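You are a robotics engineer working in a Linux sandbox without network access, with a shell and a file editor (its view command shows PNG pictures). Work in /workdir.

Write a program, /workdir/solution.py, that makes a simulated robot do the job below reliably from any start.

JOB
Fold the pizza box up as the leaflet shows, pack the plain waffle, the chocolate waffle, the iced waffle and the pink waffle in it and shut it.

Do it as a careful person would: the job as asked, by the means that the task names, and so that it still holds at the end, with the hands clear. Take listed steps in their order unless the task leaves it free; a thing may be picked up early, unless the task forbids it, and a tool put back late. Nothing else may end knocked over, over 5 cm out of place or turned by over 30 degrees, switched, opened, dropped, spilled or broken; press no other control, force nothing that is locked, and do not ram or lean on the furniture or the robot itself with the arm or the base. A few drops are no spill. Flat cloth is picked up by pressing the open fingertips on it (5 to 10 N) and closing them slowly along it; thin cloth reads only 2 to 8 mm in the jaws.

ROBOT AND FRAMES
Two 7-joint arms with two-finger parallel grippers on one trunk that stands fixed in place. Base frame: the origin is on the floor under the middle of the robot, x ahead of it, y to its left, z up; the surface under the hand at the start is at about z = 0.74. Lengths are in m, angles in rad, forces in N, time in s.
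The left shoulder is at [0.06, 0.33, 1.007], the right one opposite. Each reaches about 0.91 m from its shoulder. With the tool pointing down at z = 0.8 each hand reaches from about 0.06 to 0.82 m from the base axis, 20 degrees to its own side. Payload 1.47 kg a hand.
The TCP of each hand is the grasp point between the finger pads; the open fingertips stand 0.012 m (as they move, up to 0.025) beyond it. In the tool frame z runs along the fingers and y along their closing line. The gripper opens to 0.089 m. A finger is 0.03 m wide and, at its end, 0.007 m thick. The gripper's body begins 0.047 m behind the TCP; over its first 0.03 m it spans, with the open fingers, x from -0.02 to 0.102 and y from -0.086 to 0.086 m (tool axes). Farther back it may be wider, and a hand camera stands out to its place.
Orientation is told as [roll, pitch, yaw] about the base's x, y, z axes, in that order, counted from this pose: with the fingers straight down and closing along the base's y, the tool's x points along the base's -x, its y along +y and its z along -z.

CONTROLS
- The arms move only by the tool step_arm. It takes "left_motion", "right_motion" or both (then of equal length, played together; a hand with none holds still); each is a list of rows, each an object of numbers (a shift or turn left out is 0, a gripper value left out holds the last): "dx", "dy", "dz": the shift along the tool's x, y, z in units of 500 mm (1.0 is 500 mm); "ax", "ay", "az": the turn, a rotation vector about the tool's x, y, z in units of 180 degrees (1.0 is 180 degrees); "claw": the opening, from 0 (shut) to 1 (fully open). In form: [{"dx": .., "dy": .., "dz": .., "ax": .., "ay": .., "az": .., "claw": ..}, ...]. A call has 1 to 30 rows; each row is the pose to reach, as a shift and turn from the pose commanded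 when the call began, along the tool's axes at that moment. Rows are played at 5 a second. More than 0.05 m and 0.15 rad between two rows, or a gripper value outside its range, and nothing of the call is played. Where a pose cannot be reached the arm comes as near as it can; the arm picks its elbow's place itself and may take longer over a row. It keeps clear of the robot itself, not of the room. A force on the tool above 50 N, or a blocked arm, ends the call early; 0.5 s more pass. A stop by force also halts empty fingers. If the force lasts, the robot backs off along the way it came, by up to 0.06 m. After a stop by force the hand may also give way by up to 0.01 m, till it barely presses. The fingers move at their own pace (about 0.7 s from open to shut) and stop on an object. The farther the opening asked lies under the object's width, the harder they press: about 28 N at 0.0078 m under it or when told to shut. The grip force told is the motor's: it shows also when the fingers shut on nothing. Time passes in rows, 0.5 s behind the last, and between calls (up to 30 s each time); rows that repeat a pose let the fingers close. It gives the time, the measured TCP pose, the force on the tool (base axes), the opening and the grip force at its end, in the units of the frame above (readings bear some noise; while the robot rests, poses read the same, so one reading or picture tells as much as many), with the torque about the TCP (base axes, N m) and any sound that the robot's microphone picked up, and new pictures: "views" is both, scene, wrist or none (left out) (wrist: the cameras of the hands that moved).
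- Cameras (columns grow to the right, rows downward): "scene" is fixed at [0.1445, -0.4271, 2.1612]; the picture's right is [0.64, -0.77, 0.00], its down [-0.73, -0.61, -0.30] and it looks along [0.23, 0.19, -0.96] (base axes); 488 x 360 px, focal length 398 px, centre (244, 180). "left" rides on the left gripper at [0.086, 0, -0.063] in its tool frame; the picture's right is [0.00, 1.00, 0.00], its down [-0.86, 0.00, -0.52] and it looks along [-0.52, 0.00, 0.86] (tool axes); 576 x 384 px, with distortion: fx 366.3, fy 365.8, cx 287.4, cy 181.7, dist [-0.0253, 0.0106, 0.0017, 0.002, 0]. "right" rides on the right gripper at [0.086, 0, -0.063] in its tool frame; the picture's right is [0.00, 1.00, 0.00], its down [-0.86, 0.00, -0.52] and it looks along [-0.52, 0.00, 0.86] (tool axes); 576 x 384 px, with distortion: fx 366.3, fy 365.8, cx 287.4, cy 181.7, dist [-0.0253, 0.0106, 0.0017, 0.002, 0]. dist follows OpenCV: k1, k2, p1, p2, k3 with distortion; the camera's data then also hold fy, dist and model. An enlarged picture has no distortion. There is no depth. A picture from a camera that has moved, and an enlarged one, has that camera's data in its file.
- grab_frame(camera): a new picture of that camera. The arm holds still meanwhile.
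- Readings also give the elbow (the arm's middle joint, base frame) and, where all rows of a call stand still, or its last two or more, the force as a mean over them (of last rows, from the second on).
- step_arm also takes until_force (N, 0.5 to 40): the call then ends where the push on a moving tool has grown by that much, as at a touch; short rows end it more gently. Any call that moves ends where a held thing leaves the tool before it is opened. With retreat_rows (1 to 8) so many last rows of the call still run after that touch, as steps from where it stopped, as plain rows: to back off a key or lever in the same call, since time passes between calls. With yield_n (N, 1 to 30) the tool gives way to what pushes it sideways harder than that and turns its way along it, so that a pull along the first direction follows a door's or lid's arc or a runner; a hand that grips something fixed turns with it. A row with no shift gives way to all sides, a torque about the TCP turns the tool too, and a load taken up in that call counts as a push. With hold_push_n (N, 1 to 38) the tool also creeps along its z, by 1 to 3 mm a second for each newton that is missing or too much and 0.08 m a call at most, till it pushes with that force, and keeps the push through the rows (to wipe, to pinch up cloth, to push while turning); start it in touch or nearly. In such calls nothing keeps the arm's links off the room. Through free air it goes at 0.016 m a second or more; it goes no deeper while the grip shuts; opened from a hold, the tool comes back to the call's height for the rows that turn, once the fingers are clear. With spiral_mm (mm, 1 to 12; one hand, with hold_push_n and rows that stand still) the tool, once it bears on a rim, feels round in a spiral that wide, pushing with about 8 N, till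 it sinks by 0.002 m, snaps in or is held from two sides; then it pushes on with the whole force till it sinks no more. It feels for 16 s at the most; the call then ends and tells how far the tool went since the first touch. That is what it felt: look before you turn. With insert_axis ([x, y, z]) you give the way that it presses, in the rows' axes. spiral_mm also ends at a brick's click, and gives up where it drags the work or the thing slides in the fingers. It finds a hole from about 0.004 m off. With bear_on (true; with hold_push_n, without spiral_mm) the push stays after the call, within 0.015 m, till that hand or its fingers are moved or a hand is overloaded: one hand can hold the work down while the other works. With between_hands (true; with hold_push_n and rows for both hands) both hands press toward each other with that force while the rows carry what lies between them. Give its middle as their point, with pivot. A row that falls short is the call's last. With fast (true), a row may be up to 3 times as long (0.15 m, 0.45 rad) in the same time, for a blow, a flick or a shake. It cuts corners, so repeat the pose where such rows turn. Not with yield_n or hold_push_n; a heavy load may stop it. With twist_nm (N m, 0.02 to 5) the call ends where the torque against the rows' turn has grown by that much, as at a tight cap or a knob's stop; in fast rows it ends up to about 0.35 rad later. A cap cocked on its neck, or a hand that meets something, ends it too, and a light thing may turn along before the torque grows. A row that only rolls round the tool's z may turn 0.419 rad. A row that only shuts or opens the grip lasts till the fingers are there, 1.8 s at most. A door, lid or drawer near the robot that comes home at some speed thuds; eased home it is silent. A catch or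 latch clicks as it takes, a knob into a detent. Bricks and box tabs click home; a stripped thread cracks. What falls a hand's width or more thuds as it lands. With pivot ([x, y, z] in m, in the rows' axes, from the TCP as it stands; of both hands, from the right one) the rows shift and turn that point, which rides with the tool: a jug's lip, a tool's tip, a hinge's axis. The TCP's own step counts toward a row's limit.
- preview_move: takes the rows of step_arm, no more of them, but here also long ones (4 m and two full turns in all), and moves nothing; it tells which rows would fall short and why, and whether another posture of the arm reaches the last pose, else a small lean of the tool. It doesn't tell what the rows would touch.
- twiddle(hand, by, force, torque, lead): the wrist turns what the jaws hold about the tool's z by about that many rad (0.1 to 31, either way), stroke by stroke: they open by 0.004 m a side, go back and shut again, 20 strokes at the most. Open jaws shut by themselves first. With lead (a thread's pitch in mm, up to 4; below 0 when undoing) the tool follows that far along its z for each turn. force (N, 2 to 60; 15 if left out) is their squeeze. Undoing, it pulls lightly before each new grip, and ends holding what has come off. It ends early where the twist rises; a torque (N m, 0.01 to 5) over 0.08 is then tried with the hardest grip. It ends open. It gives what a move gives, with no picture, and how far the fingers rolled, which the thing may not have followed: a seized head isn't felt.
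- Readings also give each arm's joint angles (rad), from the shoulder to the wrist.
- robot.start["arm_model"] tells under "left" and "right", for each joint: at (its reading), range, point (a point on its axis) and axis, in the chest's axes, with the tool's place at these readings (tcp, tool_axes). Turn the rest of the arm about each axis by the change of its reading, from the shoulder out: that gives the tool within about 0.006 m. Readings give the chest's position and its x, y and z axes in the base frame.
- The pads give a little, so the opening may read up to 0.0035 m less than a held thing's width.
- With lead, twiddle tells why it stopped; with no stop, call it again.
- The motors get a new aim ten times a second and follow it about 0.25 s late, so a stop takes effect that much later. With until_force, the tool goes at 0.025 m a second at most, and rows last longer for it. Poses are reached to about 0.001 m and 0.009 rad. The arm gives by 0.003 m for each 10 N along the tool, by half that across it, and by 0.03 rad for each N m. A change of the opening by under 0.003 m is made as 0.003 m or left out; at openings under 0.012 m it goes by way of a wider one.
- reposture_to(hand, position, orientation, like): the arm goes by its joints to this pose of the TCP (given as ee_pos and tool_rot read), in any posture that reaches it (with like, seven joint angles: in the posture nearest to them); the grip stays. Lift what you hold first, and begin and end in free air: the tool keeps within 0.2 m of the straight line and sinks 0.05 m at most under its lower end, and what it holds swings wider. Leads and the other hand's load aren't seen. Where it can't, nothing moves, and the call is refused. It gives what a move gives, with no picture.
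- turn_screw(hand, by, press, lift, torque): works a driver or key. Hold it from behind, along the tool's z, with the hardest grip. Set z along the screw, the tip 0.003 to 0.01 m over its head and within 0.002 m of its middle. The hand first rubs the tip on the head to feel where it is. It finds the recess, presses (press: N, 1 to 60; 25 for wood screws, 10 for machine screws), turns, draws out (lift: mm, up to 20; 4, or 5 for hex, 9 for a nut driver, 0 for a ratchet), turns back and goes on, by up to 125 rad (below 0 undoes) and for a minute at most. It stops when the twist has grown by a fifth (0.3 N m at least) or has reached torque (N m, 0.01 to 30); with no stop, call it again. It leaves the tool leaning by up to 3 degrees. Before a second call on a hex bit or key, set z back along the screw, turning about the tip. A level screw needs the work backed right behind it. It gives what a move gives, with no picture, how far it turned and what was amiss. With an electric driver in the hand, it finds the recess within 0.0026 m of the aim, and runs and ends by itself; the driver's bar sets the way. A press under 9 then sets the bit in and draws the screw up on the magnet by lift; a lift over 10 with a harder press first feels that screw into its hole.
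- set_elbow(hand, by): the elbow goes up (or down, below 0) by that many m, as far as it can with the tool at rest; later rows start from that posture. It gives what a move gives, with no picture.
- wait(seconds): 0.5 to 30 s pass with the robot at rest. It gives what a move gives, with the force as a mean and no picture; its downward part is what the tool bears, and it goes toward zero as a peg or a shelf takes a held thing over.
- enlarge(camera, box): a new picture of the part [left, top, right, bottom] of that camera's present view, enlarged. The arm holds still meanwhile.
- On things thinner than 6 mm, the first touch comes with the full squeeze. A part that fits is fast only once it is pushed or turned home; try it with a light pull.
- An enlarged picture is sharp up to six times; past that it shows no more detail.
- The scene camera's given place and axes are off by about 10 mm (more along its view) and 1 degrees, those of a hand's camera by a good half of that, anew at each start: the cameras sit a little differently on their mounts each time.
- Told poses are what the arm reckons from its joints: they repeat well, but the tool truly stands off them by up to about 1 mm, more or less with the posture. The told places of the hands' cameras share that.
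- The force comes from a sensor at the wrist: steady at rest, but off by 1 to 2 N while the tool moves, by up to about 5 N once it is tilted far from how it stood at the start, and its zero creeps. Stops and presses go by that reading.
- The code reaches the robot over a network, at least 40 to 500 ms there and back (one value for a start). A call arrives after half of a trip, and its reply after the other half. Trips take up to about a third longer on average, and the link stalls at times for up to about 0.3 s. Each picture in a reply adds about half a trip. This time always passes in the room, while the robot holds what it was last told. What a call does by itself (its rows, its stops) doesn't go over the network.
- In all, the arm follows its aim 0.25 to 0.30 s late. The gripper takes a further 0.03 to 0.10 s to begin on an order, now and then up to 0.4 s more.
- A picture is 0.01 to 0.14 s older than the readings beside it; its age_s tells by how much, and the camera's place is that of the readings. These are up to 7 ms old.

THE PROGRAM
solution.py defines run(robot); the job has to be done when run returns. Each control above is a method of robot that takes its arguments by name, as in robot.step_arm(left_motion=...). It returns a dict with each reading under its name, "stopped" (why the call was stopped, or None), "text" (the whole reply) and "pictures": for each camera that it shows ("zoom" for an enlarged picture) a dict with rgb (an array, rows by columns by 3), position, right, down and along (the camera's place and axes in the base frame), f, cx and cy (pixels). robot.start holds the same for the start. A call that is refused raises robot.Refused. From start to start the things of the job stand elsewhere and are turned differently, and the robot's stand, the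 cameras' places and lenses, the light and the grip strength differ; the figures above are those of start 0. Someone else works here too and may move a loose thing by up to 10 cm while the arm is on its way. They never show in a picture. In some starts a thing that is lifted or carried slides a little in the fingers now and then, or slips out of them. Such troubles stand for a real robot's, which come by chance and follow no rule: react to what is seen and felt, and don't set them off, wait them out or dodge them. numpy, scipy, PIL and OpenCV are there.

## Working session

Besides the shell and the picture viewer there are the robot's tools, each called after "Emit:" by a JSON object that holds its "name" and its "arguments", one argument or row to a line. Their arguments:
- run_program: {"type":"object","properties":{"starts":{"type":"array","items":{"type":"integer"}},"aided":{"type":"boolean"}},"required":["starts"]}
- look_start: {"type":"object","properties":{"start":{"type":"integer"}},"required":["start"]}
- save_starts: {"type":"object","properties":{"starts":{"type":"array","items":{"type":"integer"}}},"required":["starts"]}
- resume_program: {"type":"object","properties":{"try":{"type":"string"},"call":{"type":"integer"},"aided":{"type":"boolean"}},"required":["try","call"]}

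Start 0 reads:
time_s: 0.0
left_ee_pos: [0.4379, 0.2446, 1.0761]
left_tool_rot: [0.0, 0.0, 0.0]
left_ft_force: [0.0, 0.0, 0.0]
left_ft_torque: [0.0, 0.0, 0.0]
left_opening: 0.0888
left_grasp_force: 0.0
left_joint angles: [1.134, -0.443, -0.726, 2.033, -0.291, 1.456, -2.648]
left_elbow: [0.0532, 0.4272, 1.2879]
right_ee_pos: [0.4369, -0.1528, 1.0329]
right_tool_rot: [-0.002, 0.0, 0.0]
right_ft_force: [0.0, 0.0, 0.0]
right_ft_torque: [0.0, 0.0, 0.0]
right_opening: 0.0888
right_grasp_force: 0.1
right_joint angles: [1.452, -0.351, -0.876, 2.065, -0.278, 1.318, -2.463]
right_elbow: [0.0921, -0.4031, 1.2941]
chest position: [-0.0001, 0.0, 1.0072]
chest axes: [[1.0, -0.0002, 0.0], [0.0002, 1.0, 0.0], [0.0, 0.0, 1.0]]
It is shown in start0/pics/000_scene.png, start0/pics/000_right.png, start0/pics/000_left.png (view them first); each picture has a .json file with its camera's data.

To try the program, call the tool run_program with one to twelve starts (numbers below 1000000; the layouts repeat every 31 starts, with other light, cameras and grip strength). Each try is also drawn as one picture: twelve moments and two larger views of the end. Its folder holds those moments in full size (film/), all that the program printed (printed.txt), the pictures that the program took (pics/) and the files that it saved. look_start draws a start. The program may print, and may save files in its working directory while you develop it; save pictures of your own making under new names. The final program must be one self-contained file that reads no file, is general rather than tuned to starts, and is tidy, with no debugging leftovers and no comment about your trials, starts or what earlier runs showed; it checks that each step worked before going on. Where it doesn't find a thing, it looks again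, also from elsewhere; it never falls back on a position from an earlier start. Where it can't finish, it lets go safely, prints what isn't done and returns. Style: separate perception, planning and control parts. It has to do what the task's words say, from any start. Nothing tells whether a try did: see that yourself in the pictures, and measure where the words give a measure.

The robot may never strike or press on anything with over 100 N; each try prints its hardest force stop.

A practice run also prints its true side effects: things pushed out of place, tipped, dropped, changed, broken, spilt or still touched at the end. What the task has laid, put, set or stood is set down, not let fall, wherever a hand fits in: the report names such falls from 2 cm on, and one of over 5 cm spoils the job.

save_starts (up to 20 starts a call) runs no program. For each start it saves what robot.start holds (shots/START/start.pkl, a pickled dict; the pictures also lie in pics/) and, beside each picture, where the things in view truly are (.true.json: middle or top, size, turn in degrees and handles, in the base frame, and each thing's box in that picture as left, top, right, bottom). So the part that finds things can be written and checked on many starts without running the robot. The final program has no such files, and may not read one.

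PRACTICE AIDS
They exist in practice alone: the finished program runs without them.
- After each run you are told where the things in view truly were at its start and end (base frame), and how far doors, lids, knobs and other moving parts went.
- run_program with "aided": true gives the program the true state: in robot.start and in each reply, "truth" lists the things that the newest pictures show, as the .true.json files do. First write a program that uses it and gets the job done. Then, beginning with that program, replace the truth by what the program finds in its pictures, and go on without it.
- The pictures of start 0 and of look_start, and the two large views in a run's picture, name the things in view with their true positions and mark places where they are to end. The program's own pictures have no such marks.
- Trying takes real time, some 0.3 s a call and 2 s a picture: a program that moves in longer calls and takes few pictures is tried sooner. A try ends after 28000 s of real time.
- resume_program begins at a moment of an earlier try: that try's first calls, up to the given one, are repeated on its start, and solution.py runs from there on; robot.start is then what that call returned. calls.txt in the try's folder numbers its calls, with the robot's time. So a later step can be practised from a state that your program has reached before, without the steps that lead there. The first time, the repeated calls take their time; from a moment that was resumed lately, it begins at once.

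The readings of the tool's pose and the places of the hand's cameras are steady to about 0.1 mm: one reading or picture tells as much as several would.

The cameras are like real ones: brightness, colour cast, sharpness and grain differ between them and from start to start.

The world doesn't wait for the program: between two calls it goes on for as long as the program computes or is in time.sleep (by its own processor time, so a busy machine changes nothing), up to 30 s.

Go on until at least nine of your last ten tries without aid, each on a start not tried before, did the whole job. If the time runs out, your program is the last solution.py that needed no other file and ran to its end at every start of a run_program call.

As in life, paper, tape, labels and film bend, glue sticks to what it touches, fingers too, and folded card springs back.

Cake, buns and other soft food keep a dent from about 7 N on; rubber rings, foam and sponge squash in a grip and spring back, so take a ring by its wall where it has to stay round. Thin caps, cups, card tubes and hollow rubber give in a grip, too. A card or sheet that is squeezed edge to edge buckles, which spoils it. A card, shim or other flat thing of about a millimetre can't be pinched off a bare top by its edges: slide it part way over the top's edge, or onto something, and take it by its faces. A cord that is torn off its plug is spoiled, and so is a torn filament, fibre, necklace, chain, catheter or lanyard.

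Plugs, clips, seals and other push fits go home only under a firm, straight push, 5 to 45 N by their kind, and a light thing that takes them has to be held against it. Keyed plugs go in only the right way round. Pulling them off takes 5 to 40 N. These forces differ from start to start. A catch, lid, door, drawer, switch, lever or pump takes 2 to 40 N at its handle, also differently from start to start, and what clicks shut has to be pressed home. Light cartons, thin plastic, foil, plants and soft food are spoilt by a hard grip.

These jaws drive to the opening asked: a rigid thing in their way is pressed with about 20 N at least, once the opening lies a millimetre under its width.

```bash
cd /workdir; ls -laR . | head -50; cat start0/pics/*.json; nproc; free -g; python3 -c "import cv2, scipy, numpy; print(cv2.__version__, scipy.__version__, numpy.__version__)"; pip list 2>/dev/null
```

```text
.:
total 16
drwxr-xr-x  4 agent agent 4096 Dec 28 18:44 .
drwxr-xr-x 22 root  root  4096 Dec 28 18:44 ..
drwxr-xr-x  2 agent agent 4096 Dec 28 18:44 pics
drwxr-xr-x  3 agent agent 4096 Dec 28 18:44 start0

./pics:
total 8
drwxr-xr-x 2 agent agent 4096 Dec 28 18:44 .
drwxr-xr-x 4 agent agent 4096 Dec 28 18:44 ..

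./start0:
total 12
drwxr-xr-x 3 agent agent 4096 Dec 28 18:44 .
drwxr-xr-x 4 agent agent 4096 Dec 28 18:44 ..
drwxr-xr-x 2 agent agent 4096 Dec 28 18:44 pics

./start0/pics:
total 988
drwxr-xr-x 2 agent agent   4096 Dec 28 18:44 .
drwxr-xr-x 3 agent agent   4096 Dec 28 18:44 ..
-rw-r--r-- 1 agent agent    272 Jan  1  1970 000_left.json
-rw-r--r-- 1 agent agent 311744 Jan  1  1970 000_left.png
-rw-r--r-- 1 agent agent    275 Jan  1  1970 000_right.json
-rw-r--r-- 1 agent agent 325751 Jan  1  1970 000_right.png
-rw-r--r-- 1 agent agent    198 Jan  1  1970 000_scene.json
-rw-r--r-- 1 agent agent 345238 Jan  1  1970 000_scene.png
{"position": [0.3514, 0.2451, 1.1395], "right": [0.0009, 1.0, 0.0008], "down": [0.8558, -0.0013, 0.5173], "along": [0.5173, 0.0002, -0.8558], "f": 366.3, "cx": 287.4, "cy": 181.7, "fy": 365.8, "dist": [-0.0253, 0.0106, 0.0017, 0.002, 0], "model": "radial", "age_s": 0.022}{"position": [0.3504, -0.1524, 1.0966], "right": [0.0008, 1.0, -0.0003], "down": [0.8564, -0.0005, 0.5164], "along": [0.5164, -0.0007, -0.8564], "f": 366.3, "cx": 287.4, "cy": 181.7, "fy": 365.8, "dist": [-0.0253, 0.0106, 0.0017, 0.002, 0], "model": "radial", "age_s": 0.025}{"position": [0.1445, -0.4271, 2.1612], "right": [0.6418, -0.7668, 0.0], "down": [-0.7325, -0.6131, -0.2958], "along": [0.2268, 0.1898, -0.9553], "f": 398.5, "cx": 244.0, "cy": 180.0, "age_s": 0.07}2
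               total        used        free      shared  buff/cache   available
Mem:               3           0           3           0           0           3
Swap:              0           0           0
4.12.0 1.16.1 2.3.5
```

View /workdir/start0/pics/000_scene.png

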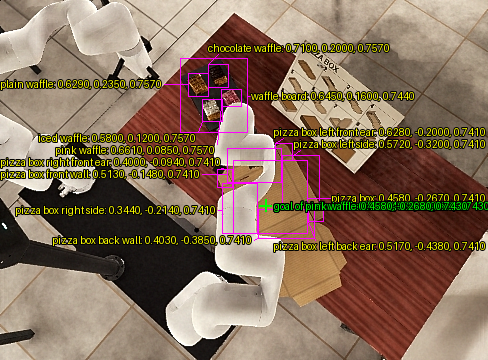

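View /workdir/start0/pics/000_right.png

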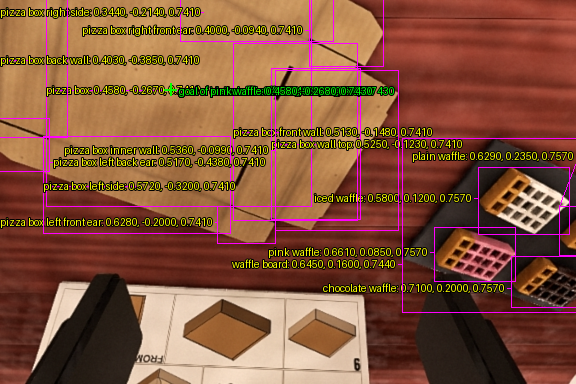

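View /workdir/start0/pics/000_left.png

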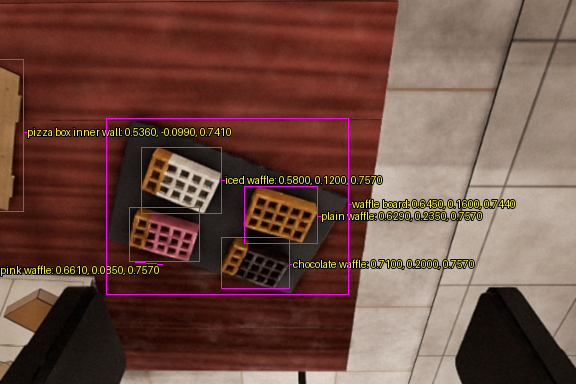

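Emit:
{"name": "save_starts", "arguments": {
  "starts": [0,1,2,3,4,5,6,7,8,9,10,11,12,13,14,15,16,17,18,19]
}}

```text
shots/0: start.pkl, pics/000_scene.true.json, pics/000_right.true.json, pics/000_left.true.json
shots/1: start.pkl, pics/000_scene.true.json, pics/000_right.true.json, pics/000_left.true.json
shots/2: start.pkl, pics/000_scene.true.json, pics/000_right.true.json, pics/000_left.true.json
shots/3: start.pkl, pics/000_scene.true.json, pics/000_right.true.json, pics/000_left.true.json
shots/4: start.pkl, pics/000_scene.true.json, pics/000_right.true.json, pics/000_left.true.json
shots/5: start.pkl, pics/000_scene.true.json, pics/000_right.true.json, pics/000_left.true.json
shots/6: start.pkl, pics/000_scene.true.json, pics/000_right.true.json, pics/000_left.true.json
shots/7: start.pkl, pics/000_scene.true.json, pics/000_right.true.json, pics/000_left.true.json
shots/8: start.pkl, pics/000_scene.true.json, pics/000_right.true.json, pics/000_left.true.json
shots/9: start.pkl, pics/000_scene.true.json, pics/000_right.true.json, pics/000_left.true.json
shots/10: start.pkl, pics/000_scene.true.json, pics/000_right.true.json, pics/000_left.true.json
shots/11: start.pkl, pics/000_scene.true.json, pics/000_right.true.json, pics/000_left.true.json
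shots/12: start.pkl, pics/000_scene.true.json, pics/000_right.true.json, pics/000_left.true.json
shots/13: start.pkl, pics/000_scene.true.json, pics/000_right.true.json, pics/000_left.true.json
shots/14: start.pkl, pics/000_scene.true.json, pics/000_right.true.json, pics/000_left.true.json
shots/15: start.pkl, pics/000_scene.true.json, pics/000_right.true.json, pics/000_left.true.json
shots/16: start.pkl, pics/000_scene.true.json, pics/000_right.true.json, pics/000_left.true.json
shots/17: start.pkl, pics/000_scene.true.json, pics/000_right.true.json, pics/000_left.true.json
shots/18: start.pkl, pics/000_scene.true.json, pics/000_right.true.json, pics/000_left.true.json
shots/19: start.pkl, pics/000_scene.true.json, pics/000_right.true.json, pics/000_left.true.json
```

Emit:
{"name": "look_start", "arguments": {
  "start": 1
}}

```text
time_s: 0.0
left_ee_pos: [0.4454, 0.1257, 0.9934]
left_tool_rot: [0.0, -0.002, -0.002]
left_ft_force: [0.0, 0.0, 0.0]
left_ft_torque: [0.0, 0.0, 0.0]
left_opening: 0.0887
left_grasp_force: 0.1
left_joint angles: [0.705, -0.131, -0.206, 2.105, -0.03, 1.164, -2.632]
left_elbow: [0.077, 0.3299, 1.304]
right_ee_pos: [0.406, -0.2217, 1.0539]
right_tool_rot: [0.0, -0.002, 0.0]
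right_ft_force: [0.0, 0.0, 0.0]
right_ft_torque: [0.0, 0.0, 0.0]
right_opening: 0.0887
right_grasp_force: 0.1
right_joint angles: [1.358, -0.63, -0.789, 2.157, -0.435, 1.468, -2.419]
right_elbow: [0.066, -0.4771, 1.266]
chest position: [-0.0, 0.0001, 1.007]
chest axes: [[1.0, -0.0002, 0.0], [0.0002, 1.0, 0.0], [0.0, 0.0, 1.0]]
pictures: runs/002_start1/pics/000_scene.png, runs/002_start1/pics/000_right.png, runs/002_start1/pics/000_left.png
```

```bash
cd /workdir; ls -R shots/0; python3 -c "
import pickle,json
s=pickle.load(open('shots/0/start.pkl','rb'))
for k,v in s.items():
    if k=='pictures':
        for c,p in v.items(): print(c,{a:(b if a!='rgb' else b.shape) for a,b in p.items()})
    else: print(k,':',v)
"; cat shots/0/pics/000_scene.true.json
```

```text
shots/0:
pics
start.pkl

shots/0/pics:
000_left.json
000_left.png
000_left.true.json
000_right.json
000_right.png
000_right.true.json
000_scene.json
000_scene.png
000_scene.true.json
stopped : None
text : time_s: 0.0
left_ee_pos: [0.4379, 0.2446, 1.0761]
left_tool_rot: [0.0, 0.0, 0.0]
left_ft_force: [0.0, 0.0, 0.0]
left_ft_torque: [0.0, 0.0, 0.0]
left_opening: 0.0888
left_grasp_force: 0.0
left_joint angles: [1.134, -0.443, -0.726, 2.033, -0.291, 1.456, -2.648]
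left_elbow: [0.0532, 0.4272, 1.2879]
right_ee_pos: [0.4369, -0.1528, 1.0329]
right_tool_rot: [-0.002, 0.0, 0.0]
right_ft_force: [0.0, 0.0, 0.0]
right_ft_torque: [0.0, 0.0, 0.0]
right_opening: 0.0888
right_grasp_force: 0.1
right_joint angles: [1.452, -0.351, -0.876, 2.065, -0.278, 1.318, -2.463]
right_elbow: [0.0921, -0.4031, 1.2941]
chest position: [-0.0001, 0.0, 1.0072]
chest axes: [[1.0, -0.0002, 0.0], [0.0002, 1.0, 0.0], [0.0, 0.0, 1.0]]
time_s : 0.0
left_ee_pos : [0.4379, 0.2446, 1.0761]
left_tool_rot : [0.0, 0.0, 0.0]
left_ft_force : [0.0, 0.0, 0.0]
left_ft_torque : [0.0, 0.0, 0.0]
left_opening : 0.0888
left_grasp_force : 0.0
left_joint angles : [1.134, -0.443, -0.726, 2.033, -0.291, 1.456, -2.648]
left_elbow : [0.0532, 0.4272, 1.2879]
right_ee_pos : [0.4369, -0.1528, 1.0329]
right_tool_rot : [-0.002, 0.0, 0.0]
right_ft_force : [0.0, 0.0, 0.0]
right_ft_torque : [0.0, 0.0, 0.0]
right_opening : 0.0888
right_grasp_force : 0.1
right_joint angles : [1.452, -0.351, -0.876, 2.065, -0.278, 1.318, -2.463]
right_elbow : [0.0921, -0.4031, 1.2941]
chest position : [-0.0001, 0.0, 1.0072]
chest axes : [[1.0, -0.0002, 0.0], [0.0002, 1.0, 0.0], [0.0, 0.0, 1.0]]
scene {'position': array([ 0.1445, -0.4271,  2.1612]), 'right': array([ 0.6418, -0.7668,  0.    ]), 'down': array([-0.7325, -0.6131, -0.2958]), 'along': array([ 0.2268,  0.1898, -0.9553]), 'f': 398.5, 'cx': 244.0, 'cy': 180.0, 'age_s': 0.07, 'rgb': (360, 488, 3)}
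right {'position': array([ 0.3504, -0.1524,  1.0966]), 'right': array([ 8.e-04,  1.e+00, -3.e-04]), 'down': array([ 8.564e-01, -5.000e-04,  5.164e-01]), 'along': array([ 5.164e-01, -7.000e-04, -8.564e-01]), 'f': 366.3, 'cx': 287.4, 'cy': 181.7, 'fy': 365.8, 'dist': array([-0.0253,  0.0106,  0.0017,  0.002 ,  0.    ]), 'model': 'radial', 'age_s': 0.025, 'rgb': (384, 576, 3)}
left {'position': array([0.3514, 0.2451, 1.1395]), 'right': array([9.e-04, 1.e+00, 8.e-04]), 'down': array([ 0.8558, -0.0013,  0.5173]), 'along': array([ 5.173e-01,  2.000e-04, -8.558e-01]), 'f': 366.3, 'cx': 287.4, 'cy': 181.7, 'fy': 365.8, 'dist': array([-0.0253,  0.0106,  0.0017,  0.002 ,  0.    ]), 'model': 'radial', 'age_s': 0.022, 'rgb': (384, 576, 3)}
arm_model : {'left': {'at': [1.13481, -0.44401, -0.72553, 2.03296, -0.29112, 1.45526, -2.64784], 'range': [[-3.05433, 3.05433], [-2.02458, 2.05949], [-3.05433, 3.05433], [-0.05236, 3.15905], [-3.05433, 3.05433], [-1.65806, 3.10669], [-3.05433, 3.05433]], 'point': [[0.06, 0.33, 0.0], [0.06, 0.33, 0.0], [0.0068, 0.4441, 0.2646], [0.0534, 0.4267, 0.2815], [0.371, 0.2809, 0.3159], [0.371, 0.2809, 0.3159], [0.4379, 0.2448, 0.2189]], 'axis': [[0.0, 0.0, -1.0], [0.9065, 0.4223, 0.0], [0.1814, -0.3894, -0.903], [0.4252, 0.859, -0.2851], [-0.8746, 0.471, 0.1149], [0.4742, 0.8804, 0.0], [-0.0003, 0.0002, 1.0]], 'slides': [False, False, False, False, False, False, False], 'tcp': [0.438, 0.2448, 0.0691], 'tool_axes': [[-1.0, 0.0002, -0.0003], [0.0002, 1.0, -0.0002], [0.0003, -0.0002, -1.0]]}, 'right': {'at': [1.45211, -0.35099, -0.87563, 2.0642, -0.27681, 1.3186, -2.46283], 'range': [[-3.05433, 3.05433], [-2.02458, 2.05949], [-3.05433, 3.05433], [-0.05236, 3.15905], [-3.05433, 3.05433], [-1.65806, 3.10669], [-3.05433, 3.05433]], 'point': [[0.06, -0.33, 0.0],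 [0.06, -0.33, 0.0], [0.0481, -0.43, 0.2751], [0.0918, -0.4035, 0.2867], [0.3778, -0.2001, 0.273], [0.3778, -0.2001, 0.273], [0.4369, -0.1525, 0.1759]], 'axis': [[0.0, 0.0, 1.0], [-0.993, 0.1185, 0.0], [-0.0407, -0.3415, 0.939], [-0.5505, 0.792, 0.2641], [0.7537, 0.6075, -0.2508], [-0.6277, 0.7785, -0.0005], [-0.0006, -0.0012, -1.0]], 'slides': [False, False, False, False, False, False, False], 'tcp': [0.4368, -0.1527, 0.0261], 'tool_axes': [[-1.0, 0.0001, 0.0007], [0.0001, 1.0, -0.0012], [-0.0006, -0.0012, -1.0]]}}
{"time_s": 0.0, "things": [{"name": "pizza box", "centre": [0.458, -0.267, 0.741], "size": [0.203, 0.213, 0.003], "yaw": 155.0, "tilt": 0, "foot_top_z": [0.74, 0.743], "box": [233, 160, 307, 233]}, {"name": "plain waffle", "centre": [0.629, 0.235, 0.757], "size": [0.052, 0.078, 0.019], "yaw": 160.0, "tilt": 0, "foot_top_z": [0.748, 0.767], "box": [188, 73, 208, 96]}, {"name": "pizza box inside", "top": [0.458, -0.268, 0.743], "size": [0.176, 0.176], "yaw": 155.0}, {"name": "chocolate waffle", "centre": [0.71, 0.2, 0.757], "size": [0.052, 0.078, 0.019], "yaw": 155.0, "tilt": 0, "foot_top_z": [0.748, 0.767], "box": [208, 64, 228, 87]}, {"name": "iced waffle", "centre": [0.58, 0.12, 0.757], "size": [0.052, 0.078, 0.019], "yaw": 153.0, "tilt": 0, "foot_top_z": [0.748, 0.767], "box": [202, 99, 222, 121]}, {"name": "pink waffle", "centre": [0.661, 0.085, 0.757], "size": [0.052, 0.078, 0.019], "yaw": 159.0, "tilt": 0, "foot_top_z": [0.748, 0.767], "box": [221, 89, 241, 106]}, {"name": "pizza box right front ear", "centre": [0.4, -0.094, 0.741], "handles": [[0.414, -0.075, 0.741]], "moves": "turns", "axis": [0.91, -0.42, 0.0], "pivot": [0.387, -0.12, 0.741], "now": -0.0, "shut_open": [90.0, 0.0], "box": [217, 169, 232, 187]}, {"name": "pizza box front wall", "centre":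 [0.513, -0.148, 0.741], "moves": "turns", "axis": [0.91, -0.42, 0.0], "pivot": [0.503, -0.17, 0.741], "now": -0.0, "shut_open": [90.0, 0.0], "box": [227, 148, 281, 182]}, {"name": "pizza box wall top", "centre": [0.525, -0.123, 0.741], "moves": "turns", "axis": [0.91, -0.42, 0.0], "pivot": [0.524, -0.127, 0.741], "now": 0.0, "shut_open": [90.0, 0.0]}, {"name": "pizza box right side", "centre": [0.344, -0.214, 0.741], "moves": "turns", "axis": [0.42, 0.91, 0.0], "pivot": [0.366, -0.224, 0.741], "now": 0.0, "shut_open": [90.0, 0.0], "box": [222, 183, 257, 233]}, {"name": "pizza box inner wall", "centre": [0.536, -0.099, 0.741], "handles": [[0.543, -0.085, 0.741]], "moves": "turns", "axis": [0.91, -0.42, 0.0], "pivot": [0.526, -0.12, 0.741], "now": 0.0, "shut_open": [90.0, 0.0]}, {"name": "pizza box left front ear", "centre": [0.628, -0.2, 0.741], "handles": [[0.629, -0.175, 0.741]], "moves": "turns", "axis": [0.91, -0.42, 0.0], "pivot": [0.616, -0.227, 0.741], "now": -0.0, "shut_open": [90.0, 0.0], "box": [275, 143, 292, 160]}, {"name": "pizza box left side", "centre": [0.572, -0.32, 0.741], "moves": "turns", "axis": [-0.42, -0.91, 0.0], "pivot": [0.55, -0.31, 0.741], "now": 0.0, "shut_open": [90.0, 0.0], "box": [282, 155, 319, 209]}, {"name": "pizza box back wall", "centre": [0.403, -0.385, 0.741], "moves": "turns", "axis": [-0.91, 0.42, 0.0], "pivot": [0.413, -0.363, 0.741], "now": -0.0, "shut_open": [90.0, 0.0], "box": [258, 209, 314, 238]}, {"name": "waffle board", "centre": [0.645, 0.16, 0.744], "size": [0.185, 0.27, 0.008], "yaw": 157.0, "tilt": 0, "foot_top_z": [0.74, 0.748], "box": [180, 58, 247, 132]}, {"name": "pizza box left back ear", "centre": [0.517, -0.438, 0.741], "handles": [[0.5, -0.452, 0.741]], "moves": "turns", "axis": [-0.91, 0.42, 0.0], "pivot": [0.529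, -0.414, 0.741], "now": 0.0, "shut_open": [90.0, 0.0], "box": [308, 203, 323, 221]}]}
```

Emit:
{"name": "save_starts", "arguments": {
  "starts": [20,21,22,23,24,25,26,27,28,29,30]
}}

```text
shots/20: start.pkl, pics/000_scene.true.json, pics/000_right.true.json, pics/000_left.true.json
shots/21: start.pkl, pics/000_scene.true.json, pics/000_right.true.json, pics/000_left.true.json
shots/22: start.pkl, pics/000_scene.true.json, pics/000_right.true.json, pics/000_left.true.json
shots/23: start.pkl, pics/000_scene.true.json, pics/000_right.true.json, pics/000_left.true.json
shots/24: start.pkl, pics/000_scene.true.json, pics/000_right.true.json, pics/000_left.true.json
shots/25: start.pkl, pics/000_scene.true.json, pics/000_right.true.json, pics/000_left.true.json
shots/26: start.pkl, pics/000_scene.true.json, pics/000_right.true.json, pics/000_left.true.json
shots/27: start.pkl, pics/000_scene.true.json, pics/000_right.true.json, pics/000_left.true.json
shots/28: start.pkl, pics/000_scene.true.json, pics/000_right.true.json, pics/000_left.true.json
shots/29: start.pkl, pics/000_scene.true.json, pics/000_right.true.json, pics/000_left.true.json
shots/30: start.pkl, pics/000_scene.true.json, pics/000_right.true.json, pics/000_left.true.json
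```

```bash
cd /workdir; mkdir -p tmp; cat > tmp/mont.py <<'E'
import pickle,json,numpy as np,cv2
ims=[]
for i in range(31):
    s=pickle.load(open(f'shots/{i}/start.pkl','rb'))
    im=s['pictures']['scene']['rgb'][:,:,::-1].copy()
    cv2.putText(im,str(i),(5,25),0,0.9,(0,255,0),2)
    ims.append(im)
ims+= [ims[0]*0]*5
for k in range(3):
    m=np.vstack([np.hstack(ims[k*12+r*4:k*12+r*4+4]) for r in range(3)])
    cv2.imwrite(f'tmp/m{k}.png',m)
for i in range(31):
    th={}
    for c in ['scene','left','right']:
        for t in json.load(open(f'shots/{i}/pics/000_{c}.true.json'))['things']: th[t['name']]=t
    s=pickle.load(open(f'shots/{i}/start.pkl','rb'))
    b=th.get('pizza box',{}); w=th.get('waffle board',{})
    print(i,b.get('centre'),b.get('size'),b.get('yaw'),'| board',w.get('centre'),w.get('size'),w.get('yaw'),th.get('plain waffle',{}).get('size'), th.get('pizza box inside',{}).get('size'), s['pictures']['scene']['position'])
    if i==0: names=set(th)
    names|=set(th)
print(names)
E
python3 tmp/mont.py
```

```text
0 [0.458, -0.267, 0.741] [0.203, 0.213, 0.003] 155.0 | board [0.645, 0.16, 0.744] [0.185, 0.27, 0.008] 157.0 [0.052, 0.078, 0.019] [0.176, 0.176] [ 0.1445 -0.4271  2.1612]
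1 [0.472, -0.236, 0.741] [0.203, 0.213, 0.003] -166.0 | board [0.534, 0.154, 0.744] [0.185, 0.27, 0.008] 33.0 [0.052, 0.078, 0.019] [0.176, 0.176] [-0.1271  0.2459  1.5438]
2 [0.555, -0.076, 0.741] [0.203, 0.213, 0.003] 176.0 | board None None None [0.052, 0.078, 0.019] [0.176, 0.176] [ 0.3036 -0.769   1.4242]
3 [0.636, -0.312, 0.741] [0.203, 0.213, 0.003] -160.0 | board [0.624, 0.114, 0.744] [0.185, 0.27, 0.008] 36.0 [0.052, 0.078, 0.019] [0.176, 0.176] [0.432  0.0859 1.8558]
4 [0.553, -0.24, 0.741] [0.203, 0.213, 0.003] 165.0 | board [0.61, 0.181, 0.744] [0.185, 0.27, 0.008] -123.0 [0.052, 0.078, 0.019] [0.176, 0.176] [ 0.1148 -0.2265  2.1394]
5 [0.61, -0.138, 0.741] [0.203, 0.213, 0.003] 175.0 | board None None None [0.052, 0.078, 0.019] [0.176, 0.176] [0.1735 0.7597 1.6598]
6 [0.655, -0.243, 0.741] [0.203, 0.213, 0.003] 177.0 | board [0.611, 0.111, 0.744] [0.185, 0.27, 0.008] -58.0 [0.052, 0.078, 0.019] [0.176, 0.176] [ 0.4416 -0.3361  1.8222]
7 [0.562, -0.055, 0.741] [0.203, 0.213, 0.003] 168.0 | board [0.587, 0.36, 0.744] [0.185, 0.27, 0.008] 76.0 [0.052, 0.078, 0.019] [0.176, 0.176] [ 0.1922 -0.4016  2.0836]
8 [0.593, -0.136, 0.741] [0.203, 0.213, 0.003] 173.0 | board [0.617, 0.183, 0.744] [0.185, 0.27, 0.008] -89.0 [0.052, 0.078, 0.019] [0.176, 0.176] [0.2963 0.0071 1.7765]
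9 [0.61, -0.249, 0.741] [0.203, 0.213, 0.003] -175.0 | board [0.831, 0.109, 0.744] [0.185, 0.27, 0.008] -17.0 [0.052, 0.078, 0.019] [0.176, 0.176] [0.4301 0.0134 1.7831]
10 [0.565, -0.108, 0.741] [0.203, 0.213, 0.003] -177.0 | board [0.597, 0.272, 0.744] [0.185, 0.27, 0.008] 154.0 [0.052, 0.078, 0.019] [0.176, 0.176] [ 0.372  -0.2396  1.7999]
11 [0.59, -0.181, 0.741] [0.203, 0.213, 0.003] -168.0 | board [0.607, 0.228, 0.744] [0.185, 0.27, 0.008] 62.0 [0.052, 0.078, 0.019] [0.176, 0.176] [ 0.1711 -0.2883  2.1787]
12 [0.578, -0.081, 0.741] [0.203, 0.213, 0.003] 167.0 | board [0.525, 0.312, 0.744] [0.185, 0.27, 0.008] -161.0 [0.052, 0.078, 0.019] [0.176, 0.176] [ 0.2851 -0.1265  1.8458]
13 [0.59, -0.16, 0.741] [0.203, 0.213, 0.003] 155.0 | board None None None [0.052, 0.078, 0.019] [0.176, 0.176] [0.433  0.1082 2.0015]
14 [0.574, -0.201, 0.741] [0.203, 0.213, 0.003] -173.0 | board None None None [0.052, 0.078, 0.019] [0.176, 0.176] [ 0.2217 -0.2496  2.1461]
15 [0.642, -0.12, 0.741] [0.203, 0.213, 0.003] -176.0 | board [0.658, 0.191, 0.744] [0.185, 0.27, 0.008] 91.0 [0.052, 0.078, 0.019] [0.176, 0.176] [ 0.3645 -0.1487  1.7888]
16 [0.557, -0.113, 0.741] [0.203, 0.213, 0.003] 166.0 | board [0.713, 0.24, 0.744] [0.185, 0.27, 0.008] 80.0 [0.052, 0.078, 0.019] [0.176, 0.176] [ 0.4286 -0.2088  1.8153]
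17 [0.42, -0.226, 0.741] [0.203, 0.213, 0.003] 159.0 | board [0.629, 0.162, 0.744] [0.185, 0.27, 0.008] -85.0 [0.052, 0.078, 0.019] [0.176, 0.176] [0.0319 0.0151 2.1274]
18 [0.653, -0.196, 0.741] [0.203, 0.213, 0.003] 166.0 | board [0.566, 0.195, 0.744] [0.185, 0.27, 0.008] 16.0 [0.052, 0.078, 0.019] [0.176, 0.176] [ 0.3736 -0.1506  1.8334]
19 [0.563, -0.231, 0.741] [0.203, 0.213, 0.003] 167.0 | board [0.701, 0.131, 0.744] [0.185, 0.27, 0.008] -171.0 [0.052, 0.078, 0.019] [0.176, 0.176] [ 0.3577 -0.6827  1.6575]
20 [0.45, -0.22, 0.741] [0.203, 0.213, 0.003] -178.0 | board [0.665, 0.157, 0.744] [0.185, 0.27, 0.008] 126.0 [0.052, 0.078, 0.019] [0.176, 0.176] [ 0.2815 -0.179   1.8216]
21 [0.503, -0.113, 0.741] [0.203, 0.213, 0.003] 180.0 | board [0.506, 0.321, 0.744] [0.185, 0.27, 0.008] 3.0 [0.052, 0.078, 0.019] [0.176, 0.176] [ 0.3847 -0.0887  1.8498]
22 [0.625, -0.095, 0.741] [0.203, 0.213, 0.003] 175.0 | board [0.662, 0.282, 0.744] [0.185, 0.27, 0.008] 66.0 [0.052, 0.078, 0.019] [0.176, 0.176] [ 0.2061 -0.2315  2.1247]
23 [0.487, -0.165, 0.741] [0.203, 0.213, 0.003] -158.0 | board [0.493, 0.252, 0.744] [0.185, 0.27, 0.008] 176.0 [0.052, 0.078, 0.019] [0.176, 0.176] [ 0.2775 -0.2394  1.8597]
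24 [0.559, -0.046, 0.741] [0.203, 0.213, 0.003] -177.0 | board [0.593, 0.321, 0.744] [0.185, 0.27, 0.008] 84.0 [0.052, 0.078, 0.019] [0.176, 0.176] [ 0.2005 -0.013   2.1378]
25 [0.639, -0.135, 0.741] [0.203, 0.213, 0.003] 164.0 | board [0.624, 0.27, 0.744] [0.185, 0.27, 0.008] 159.0 [0.052, 0.078, 0.019] [0.176, 0.176] [ 0.3824 -0.1314  1.8301]
26 [0.523, -0.247, 0.741] [0.203, 0.213, 0.003] -164.0 | board [0.504, 0.152, 0.744] [0.185, 0.27, 0.008] -13.0 [0.052, 0.078, 0.019] [0.176, 0.176] [ 0.2894 -0.1785  1.8688]
27 [0.426, -0.229, 0.741] [0.203, 0.213, 0.003] -173.0 | board [0.511, 0.13, 0.744] [0.185, 0.27, 0.008] 110.0 [0.052, 0.078, 0.019] [0.176, 0.176] [ 0.0599 -0.2303  2.1196]
28 [0.624, -0.274, 0.741] [0.203, 0.213, 0.003] 180.0 | board [0.695, 0.139, 0.744] [0.185, 0.27, 0.008] -91.0 [0.052, 0.078, 0.019] [0.176, 0.176] [ 0.3768 -0.4497  1.789 ]
29 [0.593, -0.23, 0.741] [0.203, 0.213, 0.003] 168.0 | board None None None [0.052, 0.078, 0.019] [0.176, 0.176] [ 0.3171 -0.2834  1.7845]
30 [0.46, -0.209, 0.741] [0.203, 0.213, 0.003] -179.0 | board None None None [0.052, 0.078, 0.019] [0.176, 0.176] [0.1596 0.188  2.0894]
{'pizza box wall top', 'pizza box inside', 'chocolate waffle', 'pizza box front wall', 'iced waffle', 'pink waffle', 'pizza box back wall', 'pizza box right side', 'waffle board', 'plain waffle', 'pizza box right back ear', 'pizza box right front ear', 'pizza box left front ear', 'pizza box', 'pizza box right lid wing', 'pizza box lid', 'pizza box left back ear', 'pizza box inner wall', 'pizza box left side'}
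```

View /workdir/tmp/m0.png

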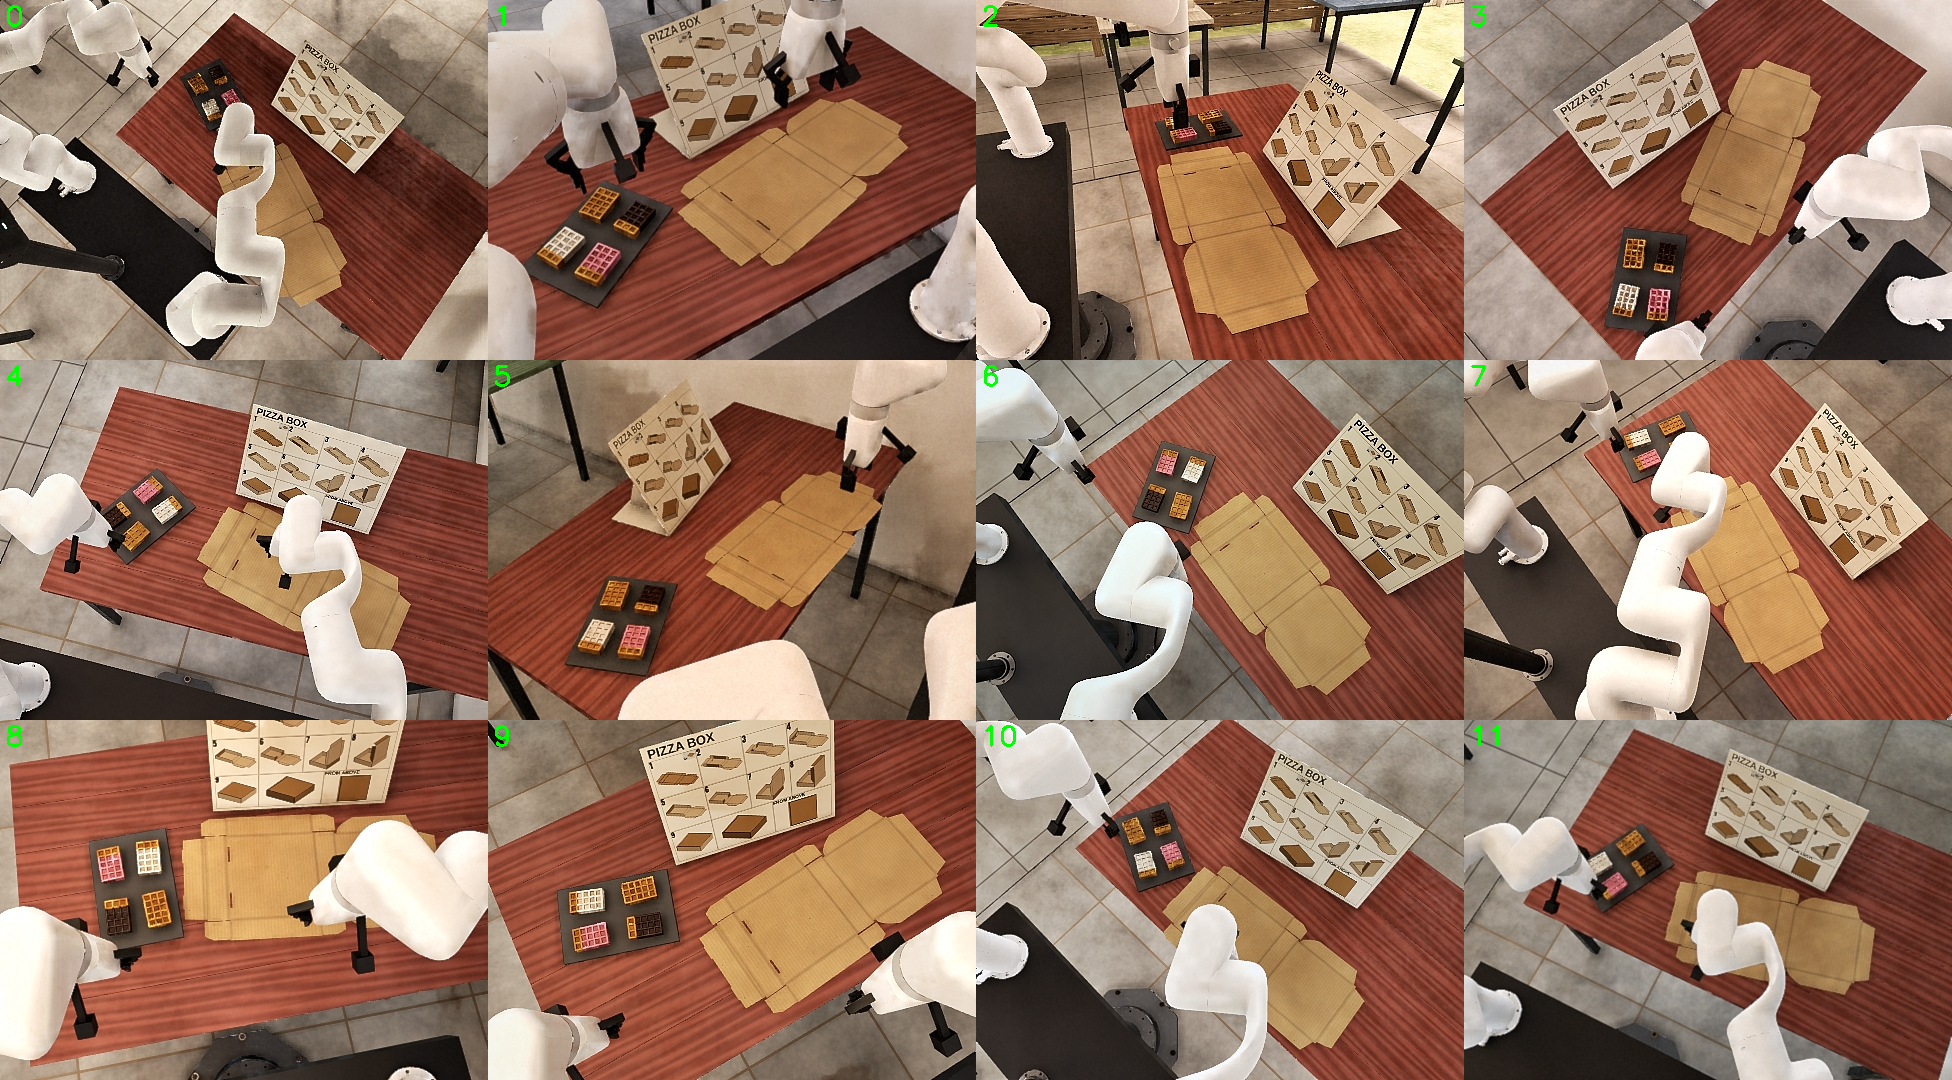

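View /workdir/tmp/m1.png

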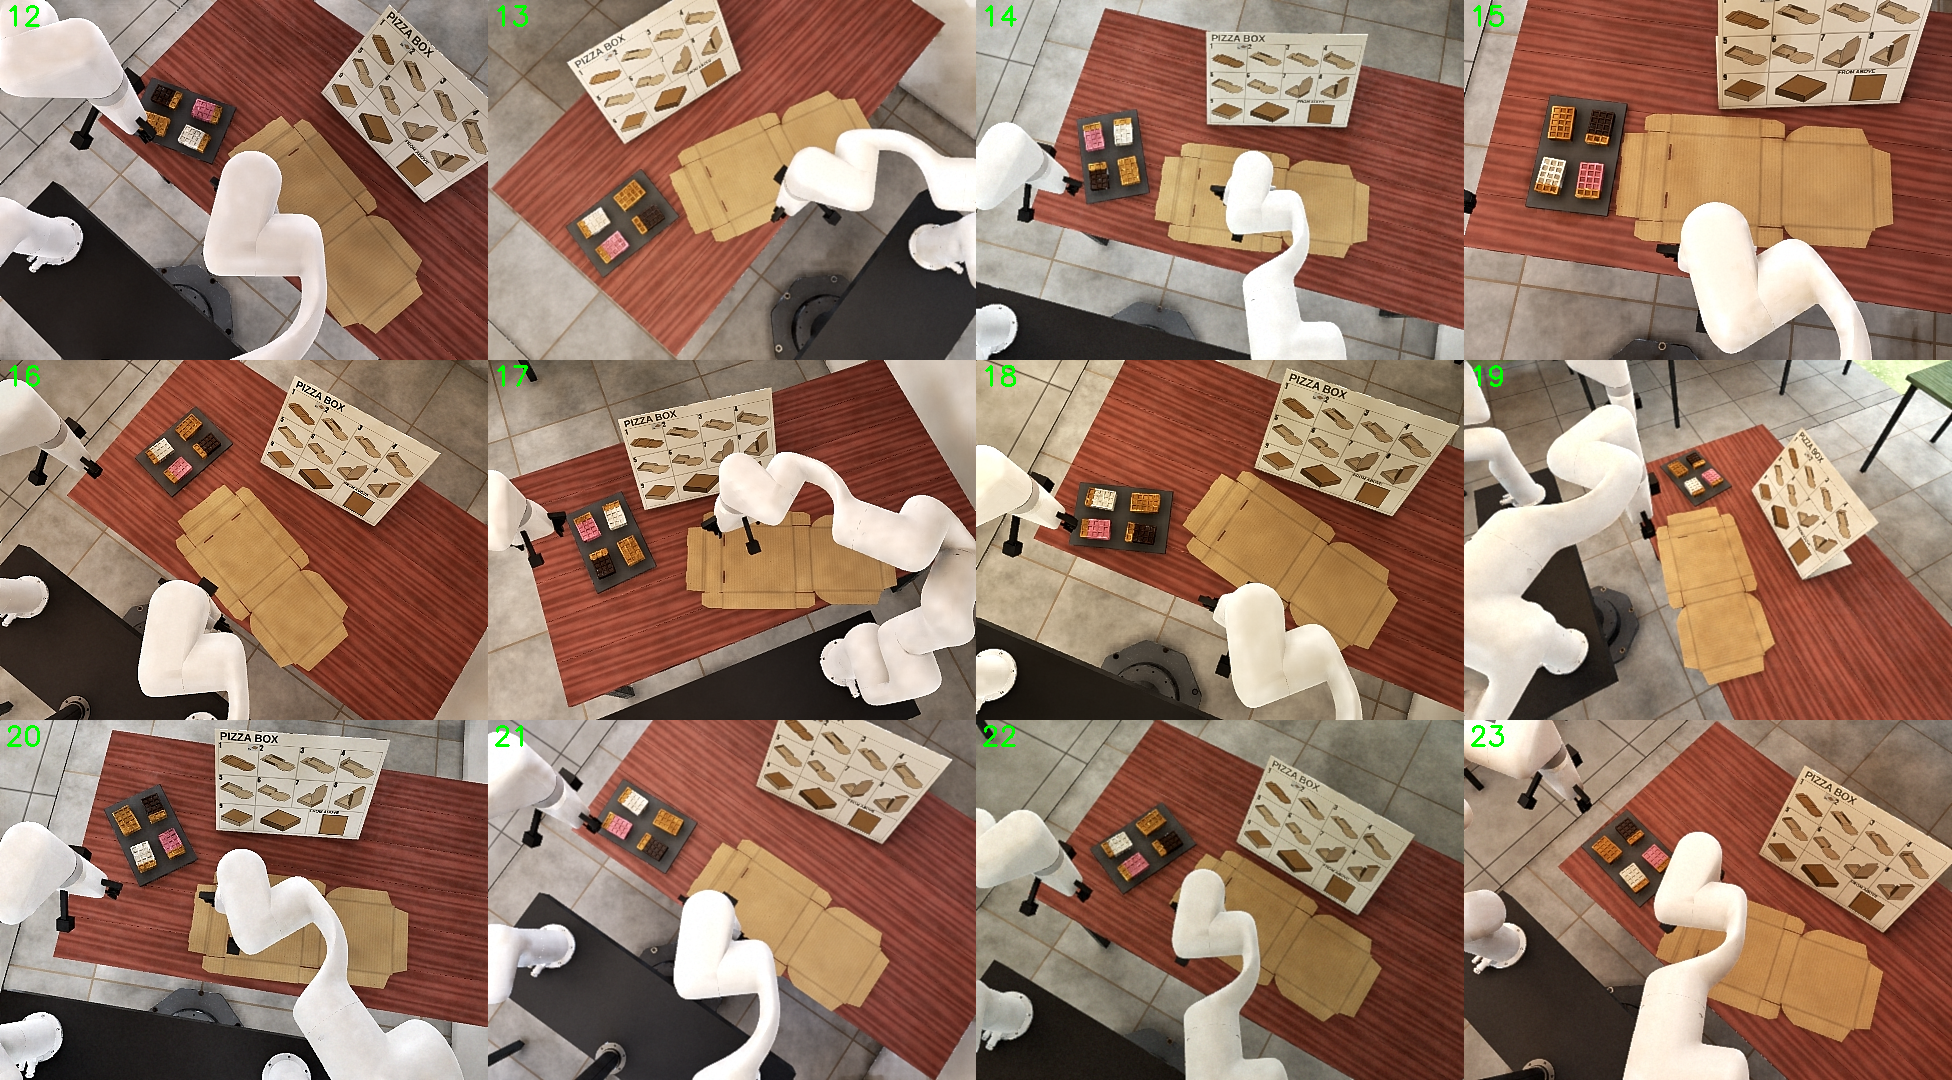

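View /workdir/tmp/m2.png

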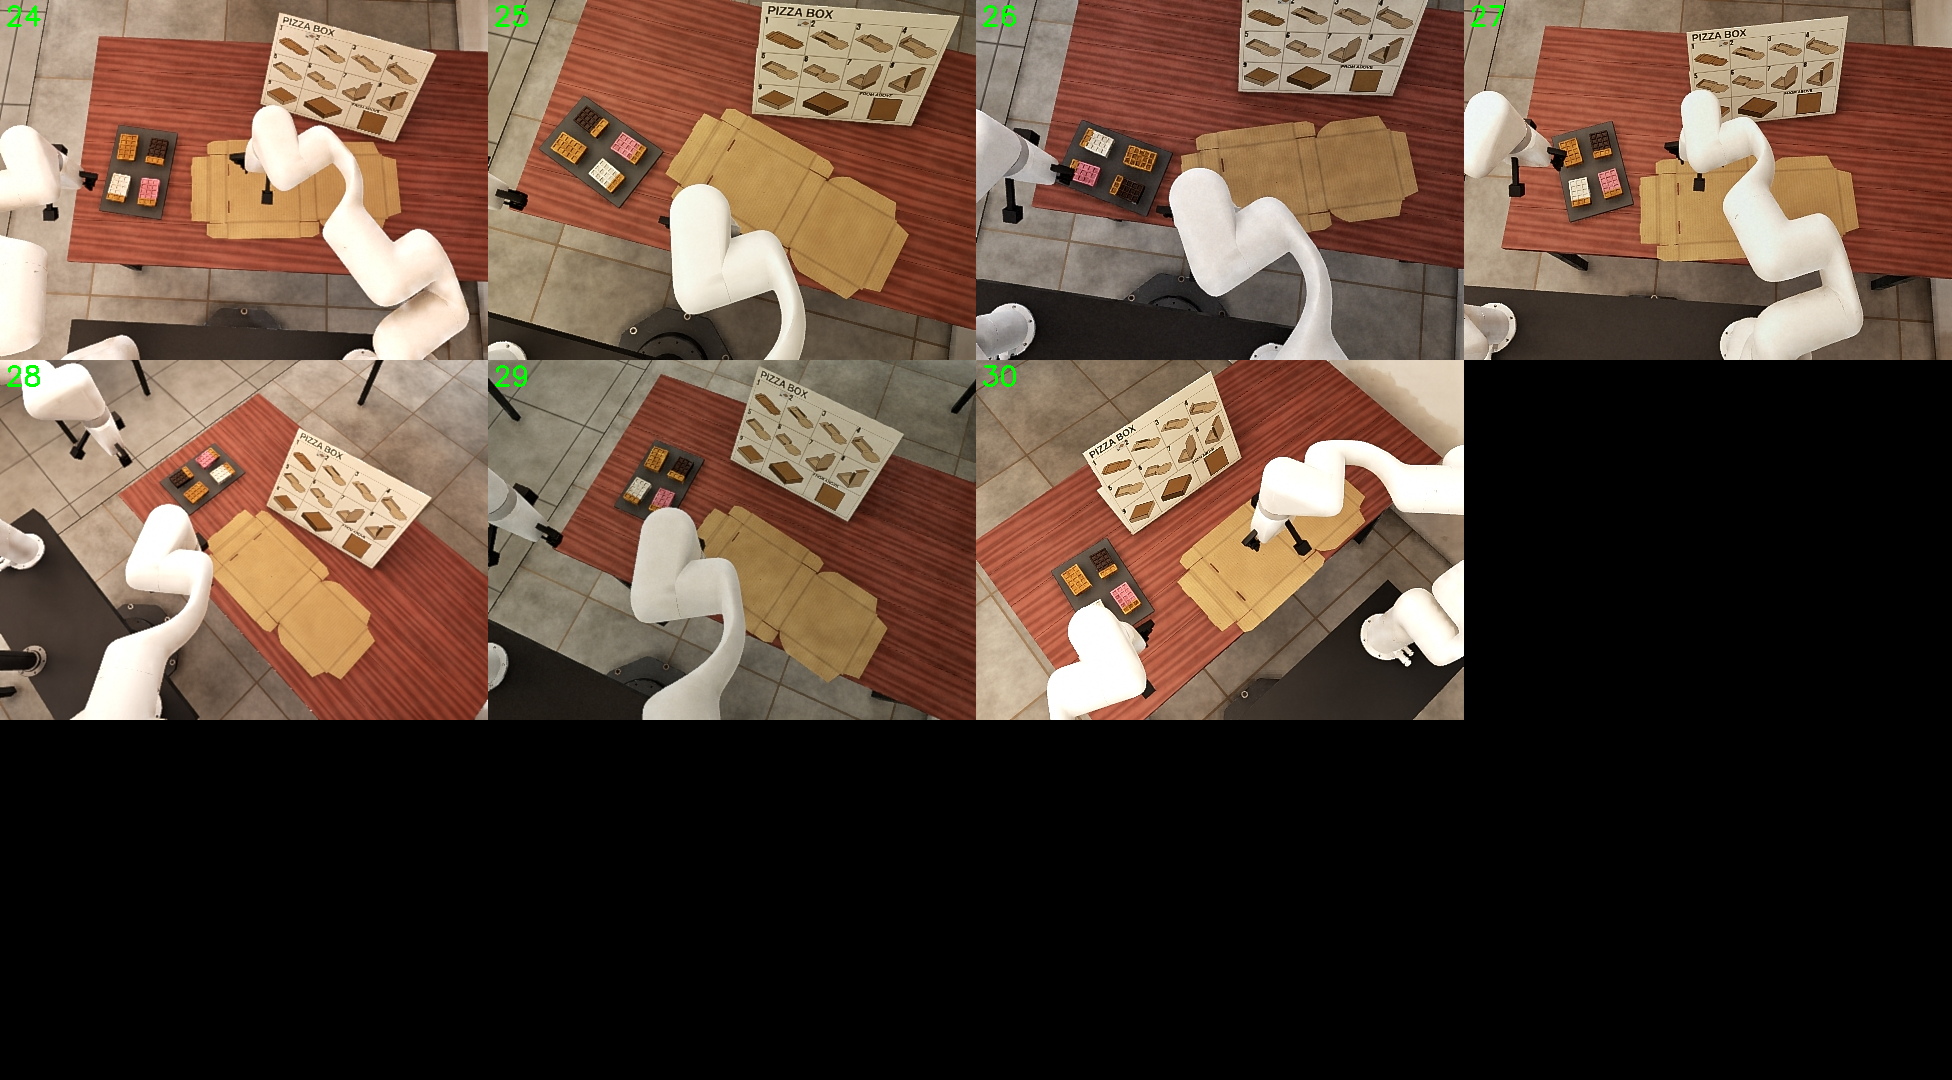

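```bash
cd /workdir; cat > solution.py <<'E'
import numpy as np, json
from PIL import Image
def run(robot):
    print(json.dumps(robot.start.get('truth')))
    print([k for k in dir(robot) if not k.startswith('_')])
    r=robot.enlarge(camera='scene',box=[145,0,355,150])
    print(r['text'])
    p=r['pictures']['zoom']; print(p['rgb'].shape,{k:v for k,v in p.items() if k!='rgb'})
    for b in ([150,20,250,95],[250,0,350,75],[155,65,255,140],[250,50,350,125]):
        robot.enlarge(camera='scene',box=b)
    r=robot.enlarge(camera='scene',box=[200,85,470,300])
    r=robot.enlarge(camera='scene',box=[205,160,345,300])
    r=robot.enlarge(camera='scene',box=[320,85,460,225])
    print(json.dumps(r.get('truth')))
E
```

```text
(no output)
```

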